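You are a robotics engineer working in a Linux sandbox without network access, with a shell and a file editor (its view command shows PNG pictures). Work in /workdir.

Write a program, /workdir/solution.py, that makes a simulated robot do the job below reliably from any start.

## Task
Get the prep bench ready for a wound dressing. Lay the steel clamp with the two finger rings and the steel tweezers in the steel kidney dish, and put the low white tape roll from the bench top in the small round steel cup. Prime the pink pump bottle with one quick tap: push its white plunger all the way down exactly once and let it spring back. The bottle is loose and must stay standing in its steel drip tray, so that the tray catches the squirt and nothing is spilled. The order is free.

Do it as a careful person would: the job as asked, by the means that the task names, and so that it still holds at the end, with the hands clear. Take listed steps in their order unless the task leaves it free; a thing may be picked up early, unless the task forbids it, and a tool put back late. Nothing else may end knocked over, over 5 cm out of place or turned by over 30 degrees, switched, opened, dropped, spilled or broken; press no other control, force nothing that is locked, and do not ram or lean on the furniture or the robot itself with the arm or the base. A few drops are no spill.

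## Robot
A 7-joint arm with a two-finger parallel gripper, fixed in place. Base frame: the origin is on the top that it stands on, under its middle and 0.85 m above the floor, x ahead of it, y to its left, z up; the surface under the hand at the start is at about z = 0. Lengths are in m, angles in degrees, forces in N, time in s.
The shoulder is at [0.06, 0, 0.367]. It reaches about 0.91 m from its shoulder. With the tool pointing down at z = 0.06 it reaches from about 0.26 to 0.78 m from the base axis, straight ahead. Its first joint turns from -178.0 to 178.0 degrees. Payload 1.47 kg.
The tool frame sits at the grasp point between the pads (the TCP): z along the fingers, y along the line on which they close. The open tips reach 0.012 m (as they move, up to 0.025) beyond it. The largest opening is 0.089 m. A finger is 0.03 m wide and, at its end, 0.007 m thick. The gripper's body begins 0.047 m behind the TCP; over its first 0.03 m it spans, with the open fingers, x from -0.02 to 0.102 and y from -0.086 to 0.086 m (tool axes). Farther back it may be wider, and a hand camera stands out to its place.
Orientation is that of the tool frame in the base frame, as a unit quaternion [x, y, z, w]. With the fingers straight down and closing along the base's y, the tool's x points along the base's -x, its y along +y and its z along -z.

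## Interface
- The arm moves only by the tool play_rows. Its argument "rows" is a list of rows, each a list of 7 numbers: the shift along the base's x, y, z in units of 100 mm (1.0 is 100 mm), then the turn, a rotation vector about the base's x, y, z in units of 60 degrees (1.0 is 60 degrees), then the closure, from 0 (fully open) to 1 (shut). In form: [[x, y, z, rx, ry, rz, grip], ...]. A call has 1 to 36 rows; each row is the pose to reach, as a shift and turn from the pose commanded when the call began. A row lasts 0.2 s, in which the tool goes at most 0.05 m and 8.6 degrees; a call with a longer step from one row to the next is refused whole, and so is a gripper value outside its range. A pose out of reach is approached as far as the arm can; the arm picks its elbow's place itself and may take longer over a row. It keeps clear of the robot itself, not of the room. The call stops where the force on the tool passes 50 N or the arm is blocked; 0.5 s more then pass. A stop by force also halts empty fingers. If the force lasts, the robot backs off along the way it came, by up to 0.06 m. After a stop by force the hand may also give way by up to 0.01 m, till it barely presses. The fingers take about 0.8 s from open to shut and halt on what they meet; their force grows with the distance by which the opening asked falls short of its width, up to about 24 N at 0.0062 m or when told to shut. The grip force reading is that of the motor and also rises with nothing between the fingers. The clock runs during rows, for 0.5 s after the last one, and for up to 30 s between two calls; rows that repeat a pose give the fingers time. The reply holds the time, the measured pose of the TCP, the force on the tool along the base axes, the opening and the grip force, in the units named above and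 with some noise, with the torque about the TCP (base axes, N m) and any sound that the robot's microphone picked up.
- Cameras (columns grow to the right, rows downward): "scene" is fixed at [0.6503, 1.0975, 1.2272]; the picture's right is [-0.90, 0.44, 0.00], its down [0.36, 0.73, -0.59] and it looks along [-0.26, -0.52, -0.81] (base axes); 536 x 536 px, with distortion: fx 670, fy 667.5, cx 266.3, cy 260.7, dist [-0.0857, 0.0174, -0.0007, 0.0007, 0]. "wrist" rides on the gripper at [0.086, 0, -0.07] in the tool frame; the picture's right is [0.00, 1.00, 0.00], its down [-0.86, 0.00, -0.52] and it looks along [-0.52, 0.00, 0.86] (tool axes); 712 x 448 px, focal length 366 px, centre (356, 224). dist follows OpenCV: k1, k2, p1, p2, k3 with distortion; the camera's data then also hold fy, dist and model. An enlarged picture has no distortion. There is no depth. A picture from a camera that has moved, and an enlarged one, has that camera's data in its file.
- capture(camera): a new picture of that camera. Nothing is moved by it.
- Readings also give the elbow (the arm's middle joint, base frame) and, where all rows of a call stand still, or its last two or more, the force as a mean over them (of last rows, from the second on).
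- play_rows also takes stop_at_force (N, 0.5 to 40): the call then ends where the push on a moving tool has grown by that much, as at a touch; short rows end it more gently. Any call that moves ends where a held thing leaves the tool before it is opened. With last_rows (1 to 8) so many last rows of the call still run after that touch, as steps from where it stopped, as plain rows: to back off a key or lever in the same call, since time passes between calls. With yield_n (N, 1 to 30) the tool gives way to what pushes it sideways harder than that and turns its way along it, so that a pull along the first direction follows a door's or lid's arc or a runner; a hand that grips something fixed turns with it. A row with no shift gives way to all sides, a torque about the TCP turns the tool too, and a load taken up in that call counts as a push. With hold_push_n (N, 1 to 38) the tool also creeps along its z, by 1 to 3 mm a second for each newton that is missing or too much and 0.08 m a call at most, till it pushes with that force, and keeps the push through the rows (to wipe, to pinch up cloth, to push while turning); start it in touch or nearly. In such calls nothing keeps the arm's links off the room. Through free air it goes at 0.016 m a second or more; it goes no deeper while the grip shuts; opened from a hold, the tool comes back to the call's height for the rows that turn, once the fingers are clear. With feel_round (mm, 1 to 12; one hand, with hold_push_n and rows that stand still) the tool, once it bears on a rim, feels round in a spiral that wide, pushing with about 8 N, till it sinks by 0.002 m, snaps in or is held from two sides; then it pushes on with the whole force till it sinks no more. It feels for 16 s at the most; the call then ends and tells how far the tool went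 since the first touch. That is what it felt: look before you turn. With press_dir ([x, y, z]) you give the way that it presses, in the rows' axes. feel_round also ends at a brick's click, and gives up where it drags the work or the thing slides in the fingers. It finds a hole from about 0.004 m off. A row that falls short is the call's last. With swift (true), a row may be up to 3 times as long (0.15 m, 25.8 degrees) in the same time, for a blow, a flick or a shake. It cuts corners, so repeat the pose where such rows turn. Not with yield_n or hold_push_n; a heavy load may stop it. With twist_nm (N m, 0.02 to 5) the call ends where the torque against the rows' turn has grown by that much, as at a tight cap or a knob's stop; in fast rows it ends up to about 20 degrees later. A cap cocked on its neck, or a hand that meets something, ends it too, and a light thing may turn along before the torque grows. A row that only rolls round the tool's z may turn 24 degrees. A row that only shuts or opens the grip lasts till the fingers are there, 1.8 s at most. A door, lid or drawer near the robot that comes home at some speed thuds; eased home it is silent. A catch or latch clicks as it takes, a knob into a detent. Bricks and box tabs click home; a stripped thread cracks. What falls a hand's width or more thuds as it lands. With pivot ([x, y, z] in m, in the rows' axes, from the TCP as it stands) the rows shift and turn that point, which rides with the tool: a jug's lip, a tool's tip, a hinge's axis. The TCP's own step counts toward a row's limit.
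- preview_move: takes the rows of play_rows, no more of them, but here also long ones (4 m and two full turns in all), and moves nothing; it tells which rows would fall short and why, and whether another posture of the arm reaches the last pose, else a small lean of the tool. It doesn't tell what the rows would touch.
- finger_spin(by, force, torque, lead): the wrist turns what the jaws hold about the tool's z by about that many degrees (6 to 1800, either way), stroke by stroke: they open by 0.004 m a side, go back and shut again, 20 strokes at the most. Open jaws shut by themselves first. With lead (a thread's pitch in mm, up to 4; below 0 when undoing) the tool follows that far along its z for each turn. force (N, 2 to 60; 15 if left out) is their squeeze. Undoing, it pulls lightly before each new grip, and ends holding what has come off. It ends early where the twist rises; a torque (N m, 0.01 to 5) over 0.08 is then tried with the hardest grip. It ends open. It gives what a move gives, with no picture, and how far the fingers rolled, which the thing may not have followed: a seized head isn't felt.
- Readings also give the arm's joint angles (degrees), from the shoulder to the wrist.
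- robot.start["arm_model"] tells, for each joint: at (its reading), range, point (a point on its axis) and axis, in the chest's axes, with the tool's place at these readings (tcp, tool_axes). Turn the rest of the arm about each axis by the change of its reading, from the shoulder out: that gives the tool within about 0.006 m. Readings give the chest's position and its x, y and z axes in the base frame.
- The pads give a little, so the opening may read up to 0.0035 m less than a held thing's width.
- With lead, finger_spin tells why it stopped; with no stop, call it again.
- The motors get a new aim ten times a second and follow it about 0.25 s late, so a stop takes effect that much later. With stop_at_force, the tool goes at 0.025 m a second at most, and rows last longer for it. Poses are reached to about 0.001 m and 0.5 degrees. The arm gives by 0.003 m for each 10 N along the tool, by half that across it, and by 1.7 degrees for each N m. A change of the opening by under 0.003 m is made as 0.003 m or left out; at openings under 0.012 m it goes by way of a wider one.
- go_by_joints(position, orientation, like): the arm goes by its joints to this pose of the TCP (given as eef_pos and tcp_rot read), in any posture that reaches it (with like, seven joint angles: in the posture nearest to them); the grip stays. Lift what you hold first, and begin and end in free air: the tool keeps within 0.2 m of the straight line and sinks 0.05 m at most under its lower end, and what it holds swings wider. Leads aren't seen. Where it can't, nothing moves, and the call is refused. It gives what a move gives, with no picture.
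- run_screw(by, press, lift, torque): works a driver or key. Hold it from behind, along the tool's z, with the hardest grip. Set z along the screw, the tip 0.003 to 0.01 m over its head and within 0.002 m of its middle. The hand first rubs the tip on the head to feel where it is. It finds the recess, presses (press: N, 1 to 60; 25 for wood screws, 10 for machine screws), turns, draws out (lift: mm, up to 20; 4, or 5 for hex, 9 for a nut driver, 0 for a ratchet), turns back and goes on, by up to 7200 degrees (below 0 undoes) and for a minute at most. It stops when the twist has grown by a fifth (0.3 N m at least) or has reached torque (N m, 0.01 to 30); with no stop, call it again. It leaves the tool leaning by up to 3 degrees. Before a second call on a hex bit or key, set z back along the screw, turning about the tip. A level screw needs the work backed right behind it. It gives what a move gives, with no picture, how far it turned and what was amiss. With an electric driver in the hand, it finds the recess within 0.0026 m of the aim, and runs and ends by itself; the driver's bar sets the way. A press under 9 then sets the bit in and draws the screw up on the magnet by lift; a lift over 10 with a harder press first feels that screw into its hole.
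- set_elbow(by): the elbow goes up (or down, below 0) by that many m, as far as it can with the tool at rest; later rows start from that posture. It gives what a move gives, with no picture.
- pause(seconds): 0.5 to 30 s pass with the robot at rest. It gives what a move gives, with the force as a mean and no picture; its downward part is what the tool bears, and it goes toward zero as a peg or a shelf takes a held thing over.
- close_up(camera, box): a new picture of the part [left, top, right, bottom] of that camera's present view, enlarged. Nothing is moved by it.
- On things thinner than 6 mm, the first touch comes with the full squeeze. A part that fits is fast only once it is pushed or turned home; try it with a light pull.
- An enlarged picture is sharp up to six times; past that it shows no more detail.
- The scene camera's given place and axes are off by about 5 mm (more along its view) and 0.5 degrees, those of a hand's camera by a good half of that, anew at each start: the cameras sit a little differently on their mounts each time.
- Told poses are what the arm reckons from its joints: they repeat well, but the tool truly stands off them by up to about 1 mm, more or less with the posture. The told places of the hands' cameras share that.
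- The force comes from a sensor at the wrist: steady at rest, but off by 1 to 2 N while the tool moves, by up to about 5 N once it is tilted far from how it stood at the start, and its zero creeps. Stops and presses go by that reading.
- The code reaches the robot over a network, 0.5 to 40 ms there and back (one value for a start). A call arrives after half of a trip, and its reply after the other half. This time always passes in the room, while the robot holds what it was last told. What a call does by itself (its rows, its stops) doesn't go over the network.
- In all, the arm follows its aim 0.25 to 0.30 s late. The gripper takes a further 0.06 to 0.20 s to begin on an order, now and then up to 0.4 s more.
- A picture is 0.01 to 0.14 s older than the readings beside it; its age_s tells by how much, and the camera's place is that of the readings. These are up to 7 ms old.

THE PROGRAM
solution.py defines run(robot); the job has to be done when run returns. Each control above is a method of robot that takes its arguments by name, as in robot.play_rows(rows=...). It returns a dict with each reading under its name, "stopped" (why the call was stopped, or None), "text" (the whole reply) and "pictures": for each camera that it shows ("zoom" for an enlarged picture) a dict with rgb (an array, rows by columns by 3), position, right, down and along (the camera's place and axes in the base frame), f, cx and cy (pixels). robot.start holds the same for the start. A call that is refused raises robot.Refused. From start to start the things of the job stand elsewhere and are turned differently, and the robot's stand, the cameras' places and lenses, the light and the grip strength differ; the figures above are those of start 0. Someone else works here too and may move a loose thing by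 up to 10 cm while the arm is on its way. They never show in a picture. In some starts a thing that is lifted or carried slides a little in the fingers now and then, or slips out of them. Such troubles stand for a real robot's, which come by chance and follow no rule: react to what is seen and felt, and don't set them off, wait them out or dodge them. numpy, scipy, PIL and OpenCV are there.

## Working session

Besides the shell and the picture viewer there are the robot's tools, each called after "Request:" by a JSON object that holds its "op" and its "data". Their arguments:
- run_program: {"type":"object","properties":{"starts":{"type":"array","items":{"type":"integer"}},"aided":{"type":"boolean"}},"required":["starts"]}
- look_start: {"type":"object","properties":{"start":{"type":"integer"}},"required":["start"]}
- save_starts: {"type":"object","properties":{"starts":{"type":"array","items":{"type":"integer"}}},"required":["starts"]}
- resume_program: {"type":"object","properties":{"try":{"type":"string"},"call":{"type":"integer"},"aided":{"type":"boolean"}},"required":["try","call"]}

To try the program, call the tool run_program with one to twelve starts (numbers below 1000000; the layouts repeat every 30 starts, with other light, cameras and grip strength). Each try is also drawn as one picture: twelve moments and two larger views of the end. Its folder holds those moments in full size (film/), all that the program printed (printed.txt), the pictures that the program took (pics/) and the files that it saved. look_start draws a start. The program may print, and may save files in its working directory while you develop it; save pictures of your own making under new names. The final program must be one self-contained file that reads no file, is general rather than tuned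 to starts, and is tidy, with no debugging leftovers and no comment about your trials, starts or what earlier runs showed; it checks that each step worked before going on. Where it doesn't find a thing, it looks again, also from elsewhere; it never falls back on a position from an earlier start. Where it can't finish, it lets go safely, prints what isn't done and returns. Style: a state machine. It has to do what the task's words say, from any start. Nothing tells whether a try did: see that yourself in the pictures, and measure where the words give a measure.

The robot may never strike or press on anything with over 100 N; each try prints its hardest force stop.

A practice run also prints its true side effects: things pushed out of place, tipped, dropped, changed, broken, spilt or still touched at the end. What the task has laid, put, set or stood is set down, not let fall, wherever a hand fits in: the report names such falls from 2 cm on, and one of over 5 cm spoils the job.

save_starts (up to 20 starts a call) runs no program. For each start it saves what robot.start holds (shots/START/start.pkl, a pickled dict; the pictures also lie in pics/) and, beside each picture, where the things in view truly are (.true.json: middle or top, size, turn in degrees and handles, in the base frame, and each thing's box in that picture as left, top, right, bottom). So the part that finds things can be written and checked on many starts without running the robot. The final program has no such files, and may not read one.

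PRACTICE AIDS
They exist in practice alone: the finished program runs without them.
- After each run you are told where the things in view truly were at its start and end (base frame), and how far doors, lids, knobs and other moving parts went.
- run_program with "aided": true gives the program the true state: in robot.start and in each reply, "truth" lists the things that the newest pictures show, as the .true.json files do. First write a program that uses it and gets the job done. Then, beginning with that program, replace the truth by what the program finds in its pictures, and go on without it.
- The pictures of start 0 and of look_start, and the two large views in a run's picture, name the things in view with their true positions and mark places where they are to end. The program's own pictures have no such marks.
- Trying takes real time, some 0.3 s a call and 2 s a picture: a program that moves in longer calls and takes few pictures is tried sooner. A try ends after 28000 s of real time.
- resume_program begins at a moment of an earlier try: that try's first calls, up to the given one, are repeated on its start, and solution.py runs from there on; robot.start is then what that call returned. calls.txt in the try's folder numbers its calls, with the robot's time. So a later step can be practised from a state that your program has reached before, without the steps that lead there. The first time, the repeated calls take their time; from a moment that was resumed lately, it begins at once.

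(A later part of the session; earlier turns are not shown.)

```bash
cd /workdir && cat src/70_job.py; cat dev/build.sh dev/stub.py dev/hook.py dev/final.py
```

```text
# ---------------------------------------------------------------- the job

BENCH_TILES = np.array(list(itertools.product(np.arange(-0.3, 1, 0.3), np.arange(-0.9, 1, 0.3), [0])))
MAX_SETBACKS = 9
CLOSE = 0.02      # a correction of the hand's pose by less than this needs no second look
EMPTY = 1.5 * MM  # fingers that shut closer than this hold nothing


class State(Enum):
    SURVEY = auto()      # find things anywhere, in both cameras
    CHOOSE = auto()      # pick the step to work on
    SEARCH = auto()      # move the hand camera to a new place for another survey
    INSPECT = auto()     # measure the step's things, and what stands round them, from above
    APPROACH = auto()
    RAKE = auto()        # draw a thing out from under the robot's plate
    GRASP = auto()
    CARRY = auto()
    SET_DOWN = auto()
    CHECK = auto()       # see that the thing lies in its goal
    AIM = auto()
    TAP = auto()
    CHECK_PUMP = auto()  # see that the bottle stands as before
    RECOVER = auto()
    PUT_ASIDE = auto()   # set a thing that can't be brought to its goal down on the bench
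    FINISH = auto()
    END = auto()


@dataclass
class Step:
    """A part of the job.  It is done once it has passed a check, and checked again when all else is done."""
    words: str
    thing: Shape
    goal: Shape = None
    next_state: State = State.INSPECT
    checks: int = 0
    setbacks: int = 0
    trouble: str = "its turn did not come"


class Job:
    """The state machine.  Each state has a method of its name, which gives the next state or raises a Setback."""

    def __init__(self, robot):
        self.robot, self.arm, self.planner = robot, Arm(robot), Planner(robot.start)
        self.places = self.planner.places
        self.steps = [Step("lay the tweezers in the kidney dish", TWEEZERS, DISH),
                      Step("lay the clamp in the kidney dish", CLAMP, DISH),
                      Step("put the white tape roll in the steel cup", TAPE, CUP),
                      Step("prime the pump bottle", PUMP)]
        self.step = self.steps[0]
        self.wanted = [PUMP, DISH, CUP, TAPE, CLAMP, TWEEZERS]
        self.refuted = {shape: [] for shape in self.wanted}  # poses at which a thing was looked for in vain
        self.unlucky = []                                    # poses of the hand that led to a setback
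        self.plan = Option(self.arm.pose, self.arm.pose, 0)
        self.searches = 0
        self.pump_before_tap = None

    def run(self):
        state = State.SURVEY
        while state is not State.END:
            try:
                state = getattr(self, state.name.lower())()
            except (Setback, self.robot.Refused) as setback:
                self.step.setbacks += 1
                self.step.trouble = str(setback)
                self.unlucky.append(self.plan.final)
                state = State.FINISH if self.step.setbacks > MAX_SETBACKS + 2 else State.RECOVER

    # Seeing

    def sightings(self, view, shape, feet, radius, count=8):
        """Good sightings, best first.  Lookalikes are left out on known things, and doubted far from them."""
        found = [sighting for sighting in find(view, shape, feet, radius, count) if sighting.score > shape.good]
        if not shape.has_lookalikes:
            return found
        others = [moved(pose, other.body[other.body[:, 2] < 0.05])
                  for other, pose in self.places.items() if other is not shape]
        return distinct(replace(s, score=s.score / (1 + 4 * beyond(self.planner.open_sky, origin(s.pose))))
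                        for s in found if not any(overlaps(view, moved(s.pose, shape.body), other) for other in others))

    def spot(self, view, shape):
        """Bring a thing's place up to date from a view; tells whether it is seen at or near that place."""
        found = self.sightings(view, shape, origin(self.places[shape]), 0.16)
        SAY("   spot", shape.name, [round(s.score, 2) for s in found[:3]])
        if found:
            pose = refine(view, shape.outline(), found[0].pose).pose
        else:
            pose = None if shape.has_lookalikes else confirm(view, shape, self.places[shape])
        if pose is not None:
            self.planner.note(shape, pose)
        return pose is not None

    def look_at(self, shape):
        """Find a thing from above, and give the view; if it isn't there, its place is forgotten."""
        self.arm.raise_elbow()
        self.head_for(self.planner.looks(moved(self.places[shape], shape.points), self.arm.load))
        view = self.arm.picture()
        if not self.spot(view, shape):
            self.refuted[shape].append(self.places.pop(shape))
            raise Setback(f"the {shape.name} is not where it was thought to be")
        return view

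    def make_sure_of(self, shape):
        if confirm(self.arm.picture(), shape, self.places[shape]) is None:
            raise Setback(f"the {shape.name} has been moved")

    # Moving

    def head_for(self, options, cost_of_change=0):
        """Go to the hover of the best option that can be reached, and make it the plan; gives the distance gone."""
        arm, start = self.arm, self.arm.pose

        def cost(option):
            way = distance(start, option.hover)
            bad_luck = sum(distance(option.final, pose) < 0.025 for pose in self.unlucky)
            return option.cost + 2 * np.sqrt(way) + cost_of_change * (way > CLOSE) + 3 * bad_luck

        for option in sorted(options, key=cost)[:24]:
            for route in self.planner.routes(arm, option.hover)[:2]:
                if arm.can_follow(np.concatenate([route, straight(option.hover, option.final, 0.04)])):
                    self.plan = option
                    if not arm.load:
                        arm.opening = option.opening
                    arm.follow(route)
                    return distance(start, option.hover)
        raise Setback("the place is out of reach, or there is no clear way to it")

    def line_up(self, shape, options):
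        """Hover by a thing, and correct the hand's pose by what its camera shows until little is left to correct."""
        self.arm.raise_elbow()
        self.head_for(options())
        for _ in range(4):
            if not self.spot(self.arm.picture(), shape):
                raise Setback(f"the {shape.name} has been moved")
            if self.head_for(options(), cost_of_change=20) <= CLOSE:
                return
        raise Setback(f"the hand could not be lined up with the {shape.name}")

    def let_go(self):
        arm = self.arm
        arm.play(raised(arm.pose, 1.5 * MM)[None])
        arm.set_opening(max(arm.width, arm.load.width) + RELEASE)
        arm.load = None
        arm.glide(raised(arm.pose, HOVER), 0.015)

    def note_load_below(self):
        held = self.arm.pose @ self.arm.load.seat
        self.planner.note(self.arm.load.shape, frame(origin(held) * (1, 1, 0), heading(held[:3, 0]) * UP))

    # The states

    def survey(self):
        views = [self.arm.panorama("wrist", 2), self.arm.panorama("scene", 3)]
        for shape in self.wanted:
            if shape not in self.places:
                sightings = [self.sightings(view, shape, BENCH_TILES, 0.22, 16) for view in views]
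                SAY("   survey", shape.name, [[round(s.score, 2) for s in found[:3]] for found in sightings])
                if (pose := likeliest(sightings, self.refuted[shape])) is not None:
                    self.planner.note(shape, pose)
        return State.CHOOSE

    def choose(self):
        load = self.arm.load
        if load and (load.setbacks > 2 or self.step.setbacks >= MAX_SETBACKS):
            return State.PUT_ASIDE
        if not load:
            open_steps = [step for step in self.steps if step.checks < 2 and step.setbacks < MAX_SETBACKS]
            if not open_steps:
                return State.FINISH
            self.step = min(open_steps, key=lambda step: (step.checks, step.setbacks // 3))
        step = self.step
        needs_thing = not step.goal or (step.next_state is State.INSPECT and not load)
        self.wanted = [step.goal] * bool(step.goal) + [step.thing] * needs_thing
        return step.next_state if all(shape in self.places for shape in self.wanted) else State.SEARCH

    def search(self):
        missing = next(shape for shape in self.wanted if shape not in self.places)
        self.step.setbacks += 1
        self.step.trouble = f"the {missing.name} is nowhere to be seen"
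        self.head_for(self.planner.looks(self.planner.vantage(self.searches), self.arm.load))
        self.searches += 1
        return State.SURVEY

    def inspect(self):
        for shape in self.wanted:
            views = [self.look_at(shape)]
            target = origin(self.places[shape])
            for turn in (135, -135):
                aside = frame(turn=(heading(target - SHOULDER) + turn) * UP)[:3, 0] * 0.03
                self.arm.glide(frame(aside) @ self.plan.final, 0.045)
                views.append(self.arm.picture())
            self.planner.note_clutter(standing_points(views), target)
        return State.CARRY if self.arm.load else State.APPROACH if self.step.goal else State.AIM

    def approach(self):
        thing = self.step.thing
        self.line_up(thing, lambda: self.planner.grasps(thing, self.step.goal) + self.planner.rakes(thing))
        return State.GRASP if self.plan.load else State.RAKE

    def rake(self):
        thing, arm = self.step.thing, self.arm
        self.step.setbacks += 1
        self.step.trouble = f"the {thing.name} lies too far under the robot's plate"
        height = arm.feel_for(self.plan.final, 6 * MM)
        SAY("   TOUCH", round(height * 1000, 1))
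        if height > 8 * MM:
            raise Setback(f"the fingers met something on their way down to the {thing.name}")
        stroke = straight(arm.pose, frame(rake_stroke(arm.pose)) @ arm.pose, 3 * MM)
        arm.play(stroke, hold_push_n=TOUCH_FORCE, press_dir=[0, 0, -1])
        arm.glide(raised(arm.pose, 0.012))
        arm.back_off()
        return State.CHOOSE

    def grasp(self):
        thing, arm, plan = self.step.thing, self.arm, self.plan
        height = arm.feel_for(plan.final, 0 if thing is TAPE else 6 * MM)
        SAY("   TOUCH", round(height * 1000, 1))
        if height > 3 * MM:
            raise Setback(f"the fingers met something on their way down to the {thing.name}")
        if thing is not TAPE:
            arm.glide(raised(arm.pose, 1.8 * MM))
        arm.set_opening(0)
        SAY("   WIDTH", arm.width)
        if arm.width < EMPTY or abs(arm.width - plan.load.width) > 9 * MM:
            arm.set_opening(min(arm.width + RELEASE, plan.opening))
            self.refuted[thing].append(self.places.pop(thing) if self.refuted[thing] else self.places[thing])
            raise Setback(f"the fingers did not get hold of the {thing.name}")
        arm.load = replace(plan.load, width=arm.width)
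        del self.places[thing]
        arm.glide(plan.hover, 0.015)
        return State.CARRY

    def carry(self):
        def landings():
            return self.planner.landings(self.arm.load, self.step.goal)

        if not landings():
            self.step.trouble = f"the hand can't bring it into the {self.step.goal.name}"
            return State.PUT_ASIDE
        self.line_up(self.step.goal, landings)
        return State.SET_DOWN

    def set_down(self):
        goal = self.step.goal
        overrun, too_early = (1 * MM, 8 * MM) if goal is CUP else (8 * MM, 25 * MM)
        height = self.arm.feel_for(self.plan.final, overrun)
        SAY("   TOUCH", round(height * 1000, 1))
        if height > too_early:
            raise Setback(f"the {self.step.thing.name} did not go down into the {goal.name}")
        self.make_sure_of(goal)
        self.step.next_state = State.CHECK
        self.let_go()
        return State.CHECK

    def check(self):
        step = self.step
        view = self.look_at(step.goal)
        if not lies_in(view, step.thing, step.goal, self.places[step.goal]):
            trouble = f"the {step.thing.name} is not seen in the {step.goal.name}"
            strays = self.sightings(view, step.thing, origin(self.places[step.goal]), 0.2)
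            if strays:
                self.planner.note(step.thing, strays[0].pose)
            if strays or step.trouble == trouble:  # it is seen elsewhere, or missed from two viewpoints
                step.next_state, step.checks = State.INSPECT, 0
            if not step.checks:  # once seen in its goal, a thing may since have been covered by another
                raise Setback(trouble)
        self.places.pop(step.thing, None)
        step.checks, step.trouble = step.checks + 1, ""
        return State.CHOOSE

    def aim(self):
        self.line_up(PUMP, self.planner.taps)
        self.arm.glide(raised(self.plan.final, 4 * MM))
        self.make_sure_of(PUMP)
        return State.TAP

    def tap(self):
        self.pump_before_tap = self.places[PUMP]
        self.step.next_state = State.CHECK_PUMP  # the plunger is not pushed again, unless it was missed altogether
        depth = self.arm.tap(self.plan.final, PLUNGER_TRAVEL)
        SAY("   TAP", round(depth * 1000, 1))
        if depth > PLUNGER_TRAVEL + 15 * MM:
            self.step.next_state = State.INSPECT
            raise Setback("the fingers missed the plunger")
        if depth < PLUNGER_TRAVEL - 2 * MM:
            self.step.setbacks = MAX_SETBACKS
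            raise Setback("the plunger did not go all the way down")
        self.arm.glide(self.plan.hover)
        return State.CHECK_PUMP

    def check_pump(self):
        self.look_at(PUMP)
        if length(origin(self.places[PUMP] - self.pump_before_tap)) > 0.03:
            raise Setback("the bottle has shifted from its place in the tray")
        self.step.checks += 1
        return State.CHOOSE

    def recover(self):
        arm, step = self.arm, self.step
        if arm.load:
            arm.load.setbacks += 1
            arm.set_opening(0)
            if arm.width < EMPTY:
                self.note_load_below()
                arm.load = None
                if step.goal in self.places and length(origin(self.places[step.thing] - self.places[step.goal])) < 0.1:
                    step.next_state = State.CHECK
        if origin(arm.pose)[2] < 0.27:
            arm.back_off()
        return State.CHOOSE

    def put_aside(self):
        arm = self.arm
        self.step.setbacks += 1
        try:
            self.head_for(self.planner.detours(arm.load, origin(arm.pose)))
        except Setback:
            if arm.width < EMPTY:
                raise
        arm.feel_for(raised(arm.pose, -origin(arm.pose @ arm.load.seat)[2]), 8 * MM)
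        self.note_load_below()
        self.let_go()
        return State.CHOOSE

    def finish(self):
        if self.arm.load:
            with suppress(Setback, self.robot.Refused):
                self.put_aside()
        for step in self.steps:
            print(f"Done: {step.words}." if step.checks else f"NOT done: {step.words}; {step.trouble}.")
        return State.END


def run(robot):
    Job(robot).run()
cd /workdir; cat src/*.py > dev/sol.py
import sys; sys.path.insert(0,'/workdir/dev')
import hook
def run(robot): hook.run(robot,cheat=False)
"""dev wrapper: logs, saves views with truth, optional truth-based finding"""
import os,sys,pickle,time,importlib
sys.path.insert(0,'/workdir/dev')
import sol; importlib.reload(sol)
from sol import *
NAMES={CLAMP:'artery clamp',TWEEZERS:'dressing forceps',TAPE:'white surgical tape',CUP:'steel gallipot',DISH:'steel kidney dish',PUMP:'skin antiseptic pump head'}
def tpose(t,shape):
    if shape.name==PUMP.name:
        h=np.array(t['handles'][0]); return frame((*h[:2],0),heading(np.array(t['centre'])-h)*UP)
    return frame((*t['centre'][:2],t['foot_top_z'][0]),(0 if shape.is_round else t['yaw'])*UP)
class Spy:
    def __init__(s,robot):
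        s._r=robot; s.truth={}; s.fresh=set(); s.log=open('log.txt','w'); s.n=0; s.upd(robot.start); s.last=robot.start
    def say(s,*a): print(*a,file=s.log,flush=True)
    def upd(s,r):
        if r.get('truth') and r.get('pictures'):
            T=r['truth']; T=T['things'] if isinstance(T,dict) and 'things' in T else T
            s.fresh=set()
            for t in T:
                o=s.truth.get(t['name'])
                if o and np.linalg.norm(np.subtract(o['centre'],t['centre']))>0.003: s.say('   TRUTH',t['name'],o['centre'],'->',t['centre'],t.get('yaw'),t.get('tilt'))
                s.truth[t['name']]=t; s.fresh.add(t['name'])
    def __getattr__(s,k):
        a=getattr(s._r,k)
        if k in('start','Refused'): return a
        def f(**kw):
            r=a(**kw); s.upd(r)
            if 'eef_pos' in r and k!='preview_move':
                s.last=r; s.say(f"  {k} n={len(kw.get('rows',[]))} t={r['time']} p={r['eef_pos']} F={r['ft_force']} w={r['gripper_width']} q={np.round(r['joint angles']).astype(int).tolist()}",(r['stopped'] or '')[:90],'SHORT' if 'out of reach' in r['text'] else '',*[f'{x}={r[x]}' for x in r if 'sound' in x or 'heard' in x])
            elif k=='preview_move' and 'short' in r['text']: s.say('  preview',r['text'][:200])
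            return r
        return f
def run(robot,cheat=False,save=True):
    spy=Spy(robot); os.makedirs('views',exist_ok=True); cur={'state':''}
    job=sol.Job(spy); sol.SAY=lambda *a:spy.say(*[str(x).replace('np.float64','') for x in a])
    for st in sol.State:
        def wrap(name):
            g=getattr(job,name)
            def f():
                cur['state']=name; t=time.process_time(); spy.say('STATE',name,job.step.thing.name if job.step else '')
                try: return g()
                except (sol.Setback,robot.Refused) as e: spy.say('SETBACK',name,job.step.thing.name if job.step else '',e); raise
                finally:
                    dt=time.process_time()-t
                    if dt>1: spy.say(f'   cpu {dt:.1f}')
                    if name in('approach','carry','aim') and job.plan: spy.say('   plan',origin(job.plan.final).round(3),hand_angles(job.plan.final,0).round(),round(job.plan.cost,1))
            setattr(job,name,f)
        if st.name!='END': wrap(st.name.lower())
    m0=job.arm.masked
    def masked(v):
        v=m0(v); spy.n+=1; v.n=spy.n; arm=job.arm
        if arm.load and NAMES[arm.load.shape] in spy.fresh:
            t=spy.truth[NAMES[arm.load.shape]]; e=arm.pose@arm.load.seat; d=np.linalg.inv(e)@tpose(t,arm.load.shape)
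            spy.say('   held',(origin(d)*1000).round(1),round(float(heading(d[:3,0]))) if not arm.load.shape.is_round else '','tilt',t.get('tilt'),'cz',round((t['centre'][2]-e[2,3])*1000,1))
        if save:
            d={k:x for k,x in v.__dict__.items() if k in('position','axes','focal','centre','distortion','size')}
            pickle.dump(dict(view=d,rgb=cv2.imencode('.png',v.rgb)[1],usable=cv2.imencode('.png',v.usable)[1],truth=dict(spy.truth),fresh=set(spy.fresh),state=cur['state'],thing=job.step.thing.name if job.step else '',pose=arm.pose,width=arm.width,load=(arm.load.shape.name,arm.load.seat) if arm.load else None),open(f'views/{spy.n:03d}_{cur["state"]}.pkl','wb'))
        return v
    job.arm.masked=masked
    if cheat:
        def tf(view,shape,*a,**k):
            t=spy.truth.get(NAMES[shape]); return [Sighting(tpose(t,shape),1.0)] if t else []
        sol.find=tf; sol.confirm=lambda v,s,p:p; sol.lies_in=lambda *a:True
    n0=job.planner.note
    def note(shape,pose):
        t=spy.truth.get(NAMES[shape]); e=''
        if t:
            T=tpose(t,shape); e=f"err {((origin(pose)-origin(T))*1000).round(1)} {round(float(wrapped(heading(pose[:3,0])-heading(T[:3,0]))))}"
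        spy.say('   note',shape.name,origin(pose).round(3),round(float(heading(pose[:3,0]))),e,'view',spy.n); n0(shape,pose)
    job.planner.note=note
    try: job.run()
    finally: np.save('clutter.npy',job.planner.clutter); spy.say('END',spy.last['time'],'cpu',round(time.process_time()))
import glob,re
s=''.join(open(f).read() for f in sorted(glob.glob('/workdir/src/*.py')))
s=s.replace('def SAY(*a): pass\n\n\n','')
s=''.join(l for l in s.splitlines(True) if not l.strip().startswith('SAY('))
assert 'SAY' not in s
s=re.sub(r'\n{4,}','\n\n\n',s).rstrip()+'\n'
open('/workdir/solution.py','w').write(s); compile(s,'s','exec')
print(len(s.splitlines()),'lines; long:',[(i+1,len(l)) for i,l in enumerate(s.splitlines()) if len(l)>120])
```

```bash
cd /workdir && ls runs/023_start27 runs/023_start27/pics | head -150; cat runs/023_start27/printed.txt; cat dev/ev3.py dev/vw.py dev/show.py dev/mont.py; ls shots
```

```text
runs/023_start27:
calls.txt
film
film.png
pics
printed.txt
solution.py

runs/023_start27/pics:
000_scene.json
000_scene.png
000_wrist.json
000_wrist.png
001_zoom.json
001_zoom.png
002_zoom.json
002_zoom.png
003_zoom.json
003_zoom.png
004_zoom.json
004_zoom.png
005_zoom.json
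005_zoom.png
006_zoom.json
006_zoom.png
007_zoom.json
007_zoom.png
008_zoom.json
008_zoom.png
009_zoom.json
009_zoom.png
010_zoom.json
010_zoom.png
011_zoom.json
011_zoom.png
012_zoom.json
012_zoom.png
013_zoom.json
013_zoom.png
017_wrist.json
017_wrist.png
020_wrist.json
020_wrist.png
022_wrist.json
022_wrist.png
027_wrist.json
027_wrist.png
030_zoom.json
030_zoom.png
031_zoom.json
031_zoom.png
032_zoom.json
032_zoom.png
033_zoom.json
033_zoom.png
034_zoom.json
034_zoom.png
035_zoom.json
035_zoom.png
036_zoom.json
036_zoom.png
037_zoom.json
037_zoom.png
038_zoom.json
038_zoom.png
039_zoom.json
039_zoom.png
040_zoom.json
040_zoom.png
041_zoom.json
041_zoom.png
042_zoom.json
042_zoom.png
047_zoom.json
047_zoom.png
048_zoom.json
048_zoom.png
049_zoom.json
049_zoom.png
050_zoom.json
050_zoom.png
051_zoom.json
051_zoom.png
052_zoom.json
052_zoom.png
053_zoom.json
053_zoom.png
054_zoom.json
054_zoom.png
055_zoom.json
055_zoom.png
056_zoom.json
056_zoom.png
057_zoom.json
057_zoom.png
058_zoom.json
058_zoom.png
059_zoom.json
059_zoom.png
063_wrist.json
063_wrist.png
066_wrist.json
066_wrist.png
068_wrist.json
068_wrist.png
073_wrist.json
073_wrist.png
075_wrist.json
075_wrist.png
077_wrist.json
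077_wrist.png
082_wrist.json
082_wrist.png
094_wrist.json
094_wrist.png
099_wrist.json
099_wrist.png
105_wrist.json
105_wrist.png
110_wrist.json
110_wrist.png
112_wrist.json
112_wrist.png
114_wrist.json
114_wrist.png
118_wrist.json
118_wrist.png
120_wrist.json
120_wrist.png
122_wrist.json
122_wrist.png
126_wrist.json
126_wrist.png
136_wrist.json
136_wrist.png
141_wrist.json
141_wrist.png
149_wrist.json
149_wrist.png
153_wrist.json
153_wrist.png
156_wrist.json
156_wrist.png
158_wrist.json
158_wrist.png
162_wrist.json
162_wrist.png
166_wrist.json
166_wrist.png
174_wrist.json
NOT done: lay the tweezers in the kidney dish; the tweezers is nowhere to be seen.
Done: lay the clamp in the kidney dish.
Done: put the white tape roll in the steel cup.
Done: prime the pump bottle.
"""evaluate on saved views: python3 dev/ev3.py near|far sweep|cached [shape filters] -> dev/res_<mode>.pkl ; cached re-refines stored candidates"""
from vw import *
import collections
TILES=np.array([(x,y,0.) for x in np.arange(-0.0,1.0,0.3) for y in np.arange(-0.9,1.0,0.3)])
def one(a):
    f,only,cache=a; v=lv(f); d=v.d; out=[]; far=d['state'] in('survey','search')
    for sh in NAMES:
        t=d['truth'].get(NAMES[sh])
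        if not t or (only and not any(o in sh.name for o in only)): continue
        T=tpose(t,sh); vis=v.shows(moved(T,sh.marks[0].points)).mean(); foot=origin(T)*(1,1,0)
        D=d['truth'].get(NAMES[DISH])
        if sh in(CLAMP,TWEEZERS) and D and length((origin(T)-D['centre'])[:2])<0.05: continue
        if not far and (vis<0.95 or length(v.project(foot+sh.level*UP)-v.size/2)>200 or T[2,3]>0.03): continue
        t0=time.time()
        if cache is not None:
            if (f,sh.name) not in cache: continue
            S=sol.distinct([sol.refine(v,sh,p) for p in cache[f,sh.name]])
        elif far: S=sol.find(v,sh,TILES,0.22,16)
        else: S=sol.find(v,sh,foot+(0.02,0.01,0),0.2,10)
        if sh is TWEEZERS: S=[s for s in S if not any(sol.overlaps(v,moved(s.pose,sh.body),moved(tpose(d['truth'][NAMES[o]],o),o.body[o.body[:,2]<0.05])) for o in(CLAMP,DISH,PUMP) if NAMES[o] in d['truth'])]
        e=[length((origin(s.pose)-origin(T))[:2]) for s in S]
        ok=[x<(0.04 if far else 0.012) and (sh.is_round or abs(wrapped((2 if sh is TWEEZERS else 1)*(heading(s.pose[:3,0])-heading(T[:3,0]))))<20) for s,x in zip(S,e)]
        tr=[s for s,o in zip(S,ok) if o]; fa=[s for s,o,x in zip(S,ok,e) if not o and (x>0.05 or s.score>=S[0].score)]
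        out.append(dict(f=f,shape=sh.name,cat=('scene' if v.size[0]==v.size[1] else 'wide') if far else 'look',vis=vis,T=T,true=tr[0] if tr else None,false=fa[0] if fa else None,dt=time.time()-t0,cand=[s.pose for s in tr[:1]+fa[:3]]+([] if tr else [frame((0,0,-T[2,3]))@T])))
    return out
def sc(s): return s.score if s else 0
if __name__=='__main__':
    from multiprocessing import Pool
    mode=sys.argv[1]; F=[]; cf=f'dev/cache_{mode}.pkl'; cache=pickle.load(open(cf,'rb')) if os.path.exists(cf) else {}
    for r in sorted(glob.glob(os.environ.get('R','runs/0*'))):
        A=sorted(glob.glob(r+'/views/*.pkl')); I=[f for f in A if 'inspect' in f]
        F+=[f for f in A if 'survey' in f or 'search' in f] if mode=='far' else [f for f in A if 'finish' in f or 'review' in f]+I[::3]
    with Pool(2) as p: R=sum(p.map(one,[(f,sys.argv[3:],{k:c for k,c in cache.items() if k[0]==f} if sys.argv[2]=='cached' else None) for f in F],1),[])
    if sys.argv[2]!='cached': cache.update({(r['f'],r['shape']):r['cand'] for r in R}); pickle.dump(cache,open(cf,'wb'))
    pickle.dump(R,open(f'dev/res_{mode}.pkl','wb')); G=collections.defaultdict(list)
    for r in R: G[r['shape'],r['cat']].append(r)
    for k in sorted(G):
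        g=G[k]; tr=sorted(sc(r['true']) for r in g if r['vis']>0.95); fa=sorted((sc(r['false']) for r in g),reverse=True)
        e=[length((origin(r['true'].pose)-origin(r['T']))[:2])*1000 for r in g if r['true'] and r['vis']>.95] or [0]
        print(f"{k[0][:9]:9s} {k[1]:5s} n={len(tr):2d} true",*[f'{x:.2f}' for x in tr[:4]],f'med {np.median(tr or [0]):.2f} | false',*[f'{x:.2f}' for x in fa[:3]],f"| err {np.median(e):.1f} {max(e):.1f} {np.mean([r['dt'] for r in g]):.1f}s")
import os; os.environ['OMP_NUM_THREADS']='1'; os.environ['OPENBLAS_NUM_THREADS']='1'
import sys,glob,pickle,time; sys.path.insert(0,'/workdir/dev')
from hook import *
from mont import mont
cv2.setNumThreads(1)
SH={s.name:s for s in NAMES}
def lv(f):
    d=pickle.load(open(f,'rb')); w=d['view']
    v=View(dict(rgb=cv2.imdecode(d['rgb'],1),position=w['position'],right=w['axes'][0],down=w['axes'][1],along=w['axes'][2],f=w['focal'][0],fy=w['focal'][1],cx=w['centre'][0]+.5,cy=w['centre'][1]+.5,dist=w['distortion']))
    v.usable=cv2.imdecode(d['usable'],0); v.d=d; return v
def img(v):
    im=v.rgb[...,::-1].copy(); c,_=cv2.findContours(1-v.usable,cv2.RETR_LIST,1); cv2.drawContours(im,c,-1,(0,255,255),1); return im
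def dots(im,v,P,col=None):
    for p,q in zip(v.project(P),P):
        c=col or [int(x) for x in cv2.applyColorMap(np.uint8([[min(255,q[2]*1200)]]),cv2.COLORMAP_JET)[0,0]]
        cv2.circle(im,tuple(int(round(a)) for a in p),0 if col else 1,c,-1)
    return im
from vw import *
import sys
ims=[]
for f in sys.argv[2:]:
    v=lv(f); im=img(v)
    for s,n in NAMES.items():
        if n in v.d['fresh'] and sys.argv[1]=='t': dots(im,v,moved(tpose(v.d['truth'][n],s),s.outline().points),(0,255,0))
    cv2.putText(im,f.split('/')[1]+' '+f.split('/')[-1],(4,14),0,0.5,(0,255,255),1); ims.append(im)
mont(ims,'/workdir/dev/a.png',2)
import cv2,numpy as np,sys
def mont(files,out,cols=3,size=None,label=True):
    ims=[cv2.imread(f) if isinstance(f,str) else f for f in files]
    if size: ims=[cv2.resize(i,(size,int(i.shape[0]*size/i.shape[1])),interpolation=cv2.INTER_AREA) for i in ims]
    H=max(i.shape[0] for i in ims);W=max(i.shape[1] for i in ims)
    o=[]
    for f,i in zip(files,ims):
        if i.ndim==2: i=cv2.cvtColor(i,cv2.COLOR_GRAY2BGR)
        c=np.zeros((H,W,3),np.uint8);c[:i.shape[0],:i.shape[1]]=i
        if label and isinstance(f,str): cv2.putText(c,'/'.join(f.split('/')[-3::2]),(4,14),0,0.45,(0,255,255),1)
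        o.append(c)
    while len(o)%cols:o.append(o[0]*0)
    cv2.imwrite(out,np.vstack([np.hstack(o[k:k+cols]) for k in range(0,len(o),cols)]))
if __name__=='__main__':
    mont(sys.argv[4:],sys.argv[1],int(sys.argv[2]),int(sys.argv[3]) or None)
0
1
10
11
12
13
14
15
16
17
18
19
2
3
4
5
6
7
8
9
```

Request:
{"op": "look_start", "data": {"start": 27}}

```text
time: 0.0
eef_pos: [0.0371, 0.4569, 0.4707]
tcp_rot: [-0.001, 1.0, 0.0, 0.001]
ft_force: [0.0, 0.0, 0.0]
torque: [0.0, 0.0, 0.0]
gripper_width: 0.089
grip_force: 0.1
joint angles: [85.9, -3.5, 6.6, 97.3, 0.3, 86.2, -87.5]
elbow: [0.0561, 0.0339, 0.663]
chest position: [-0.0, 0.0, 0.3671]
chest axes: [[1.0, 0.0004, 0.0], [-0.0004, 1.0, 0.0], [0.0, 0.0, 1.0]]
pictures: runs/024_start27/pics/000_scene.png, runs/024_start27/pics/000_wrist.png
```

```bash
cd /workdir && python3 dev/mont.py dev/a.png 2 0 runs/024_start27/pics/000_scene.png runs/024_start27/pics/000_wrist.png runs/023_start27/pics/017_wrist.png runs/023_start27/pics/027_wrist.png; head -30 runs/023_start27/calls.txt | cut -c1-200
```

```text
1 0.1 s close_up
2 0.1 s close_up
3 0.1 s close_up
4 0.1 s close_up
5 0.2 s close_up
6 0.2 s close_up
7 0.2 s close_up
8 0.3 s close_up
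9 0.3 s close_up
10 0.3 s close_up
11 0.3 s close_up
12 0.4 s close_up
13 0.4 s close_up
14 30.4 s preview_move
15 34.2 s play_rows
16 34.2 s capture
17 36.9 s play_rows
18 37.0 s capture
19 37.9 s play_rows
20 37.9 s capture
21 39.2 s set_elbow
22 39.4 s preview_move
23 44.0 s play_rows
24 44.0 s capture
25 45.1 s preview_move
26 48.5 s play_rows
27 48.5 s close_up
28 48.5 s close_up
29 48.5 s close_up
30 48.5 s close_up
```

View /workdir/dev/a.png

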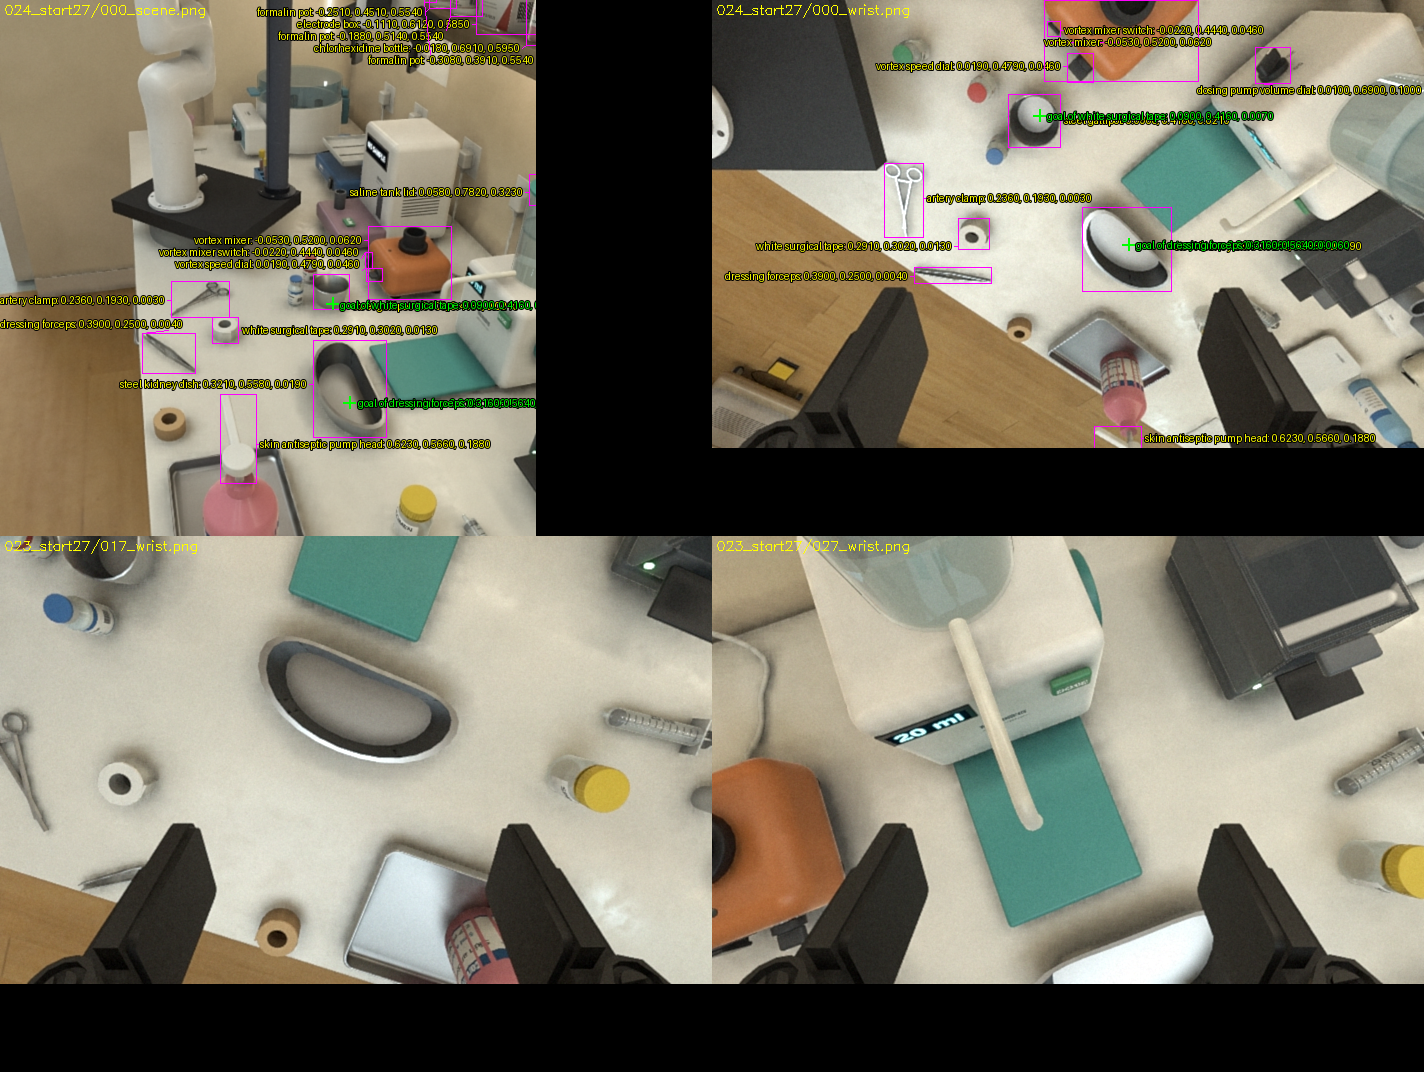

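```bash
cd /workdir && sh dev/build.sh; cp dev/stub.py solution.py; for s in 20 23 24 26 29 22; do echo $s $(wc -l < runs/023_start$s/calls.txt) $(grep -c close_up runs/023_start$s/calls.txt); done
```

```text
20 225 13
23 197 13
24 280 39
26 435 65
29 206 39
22 485 156
```

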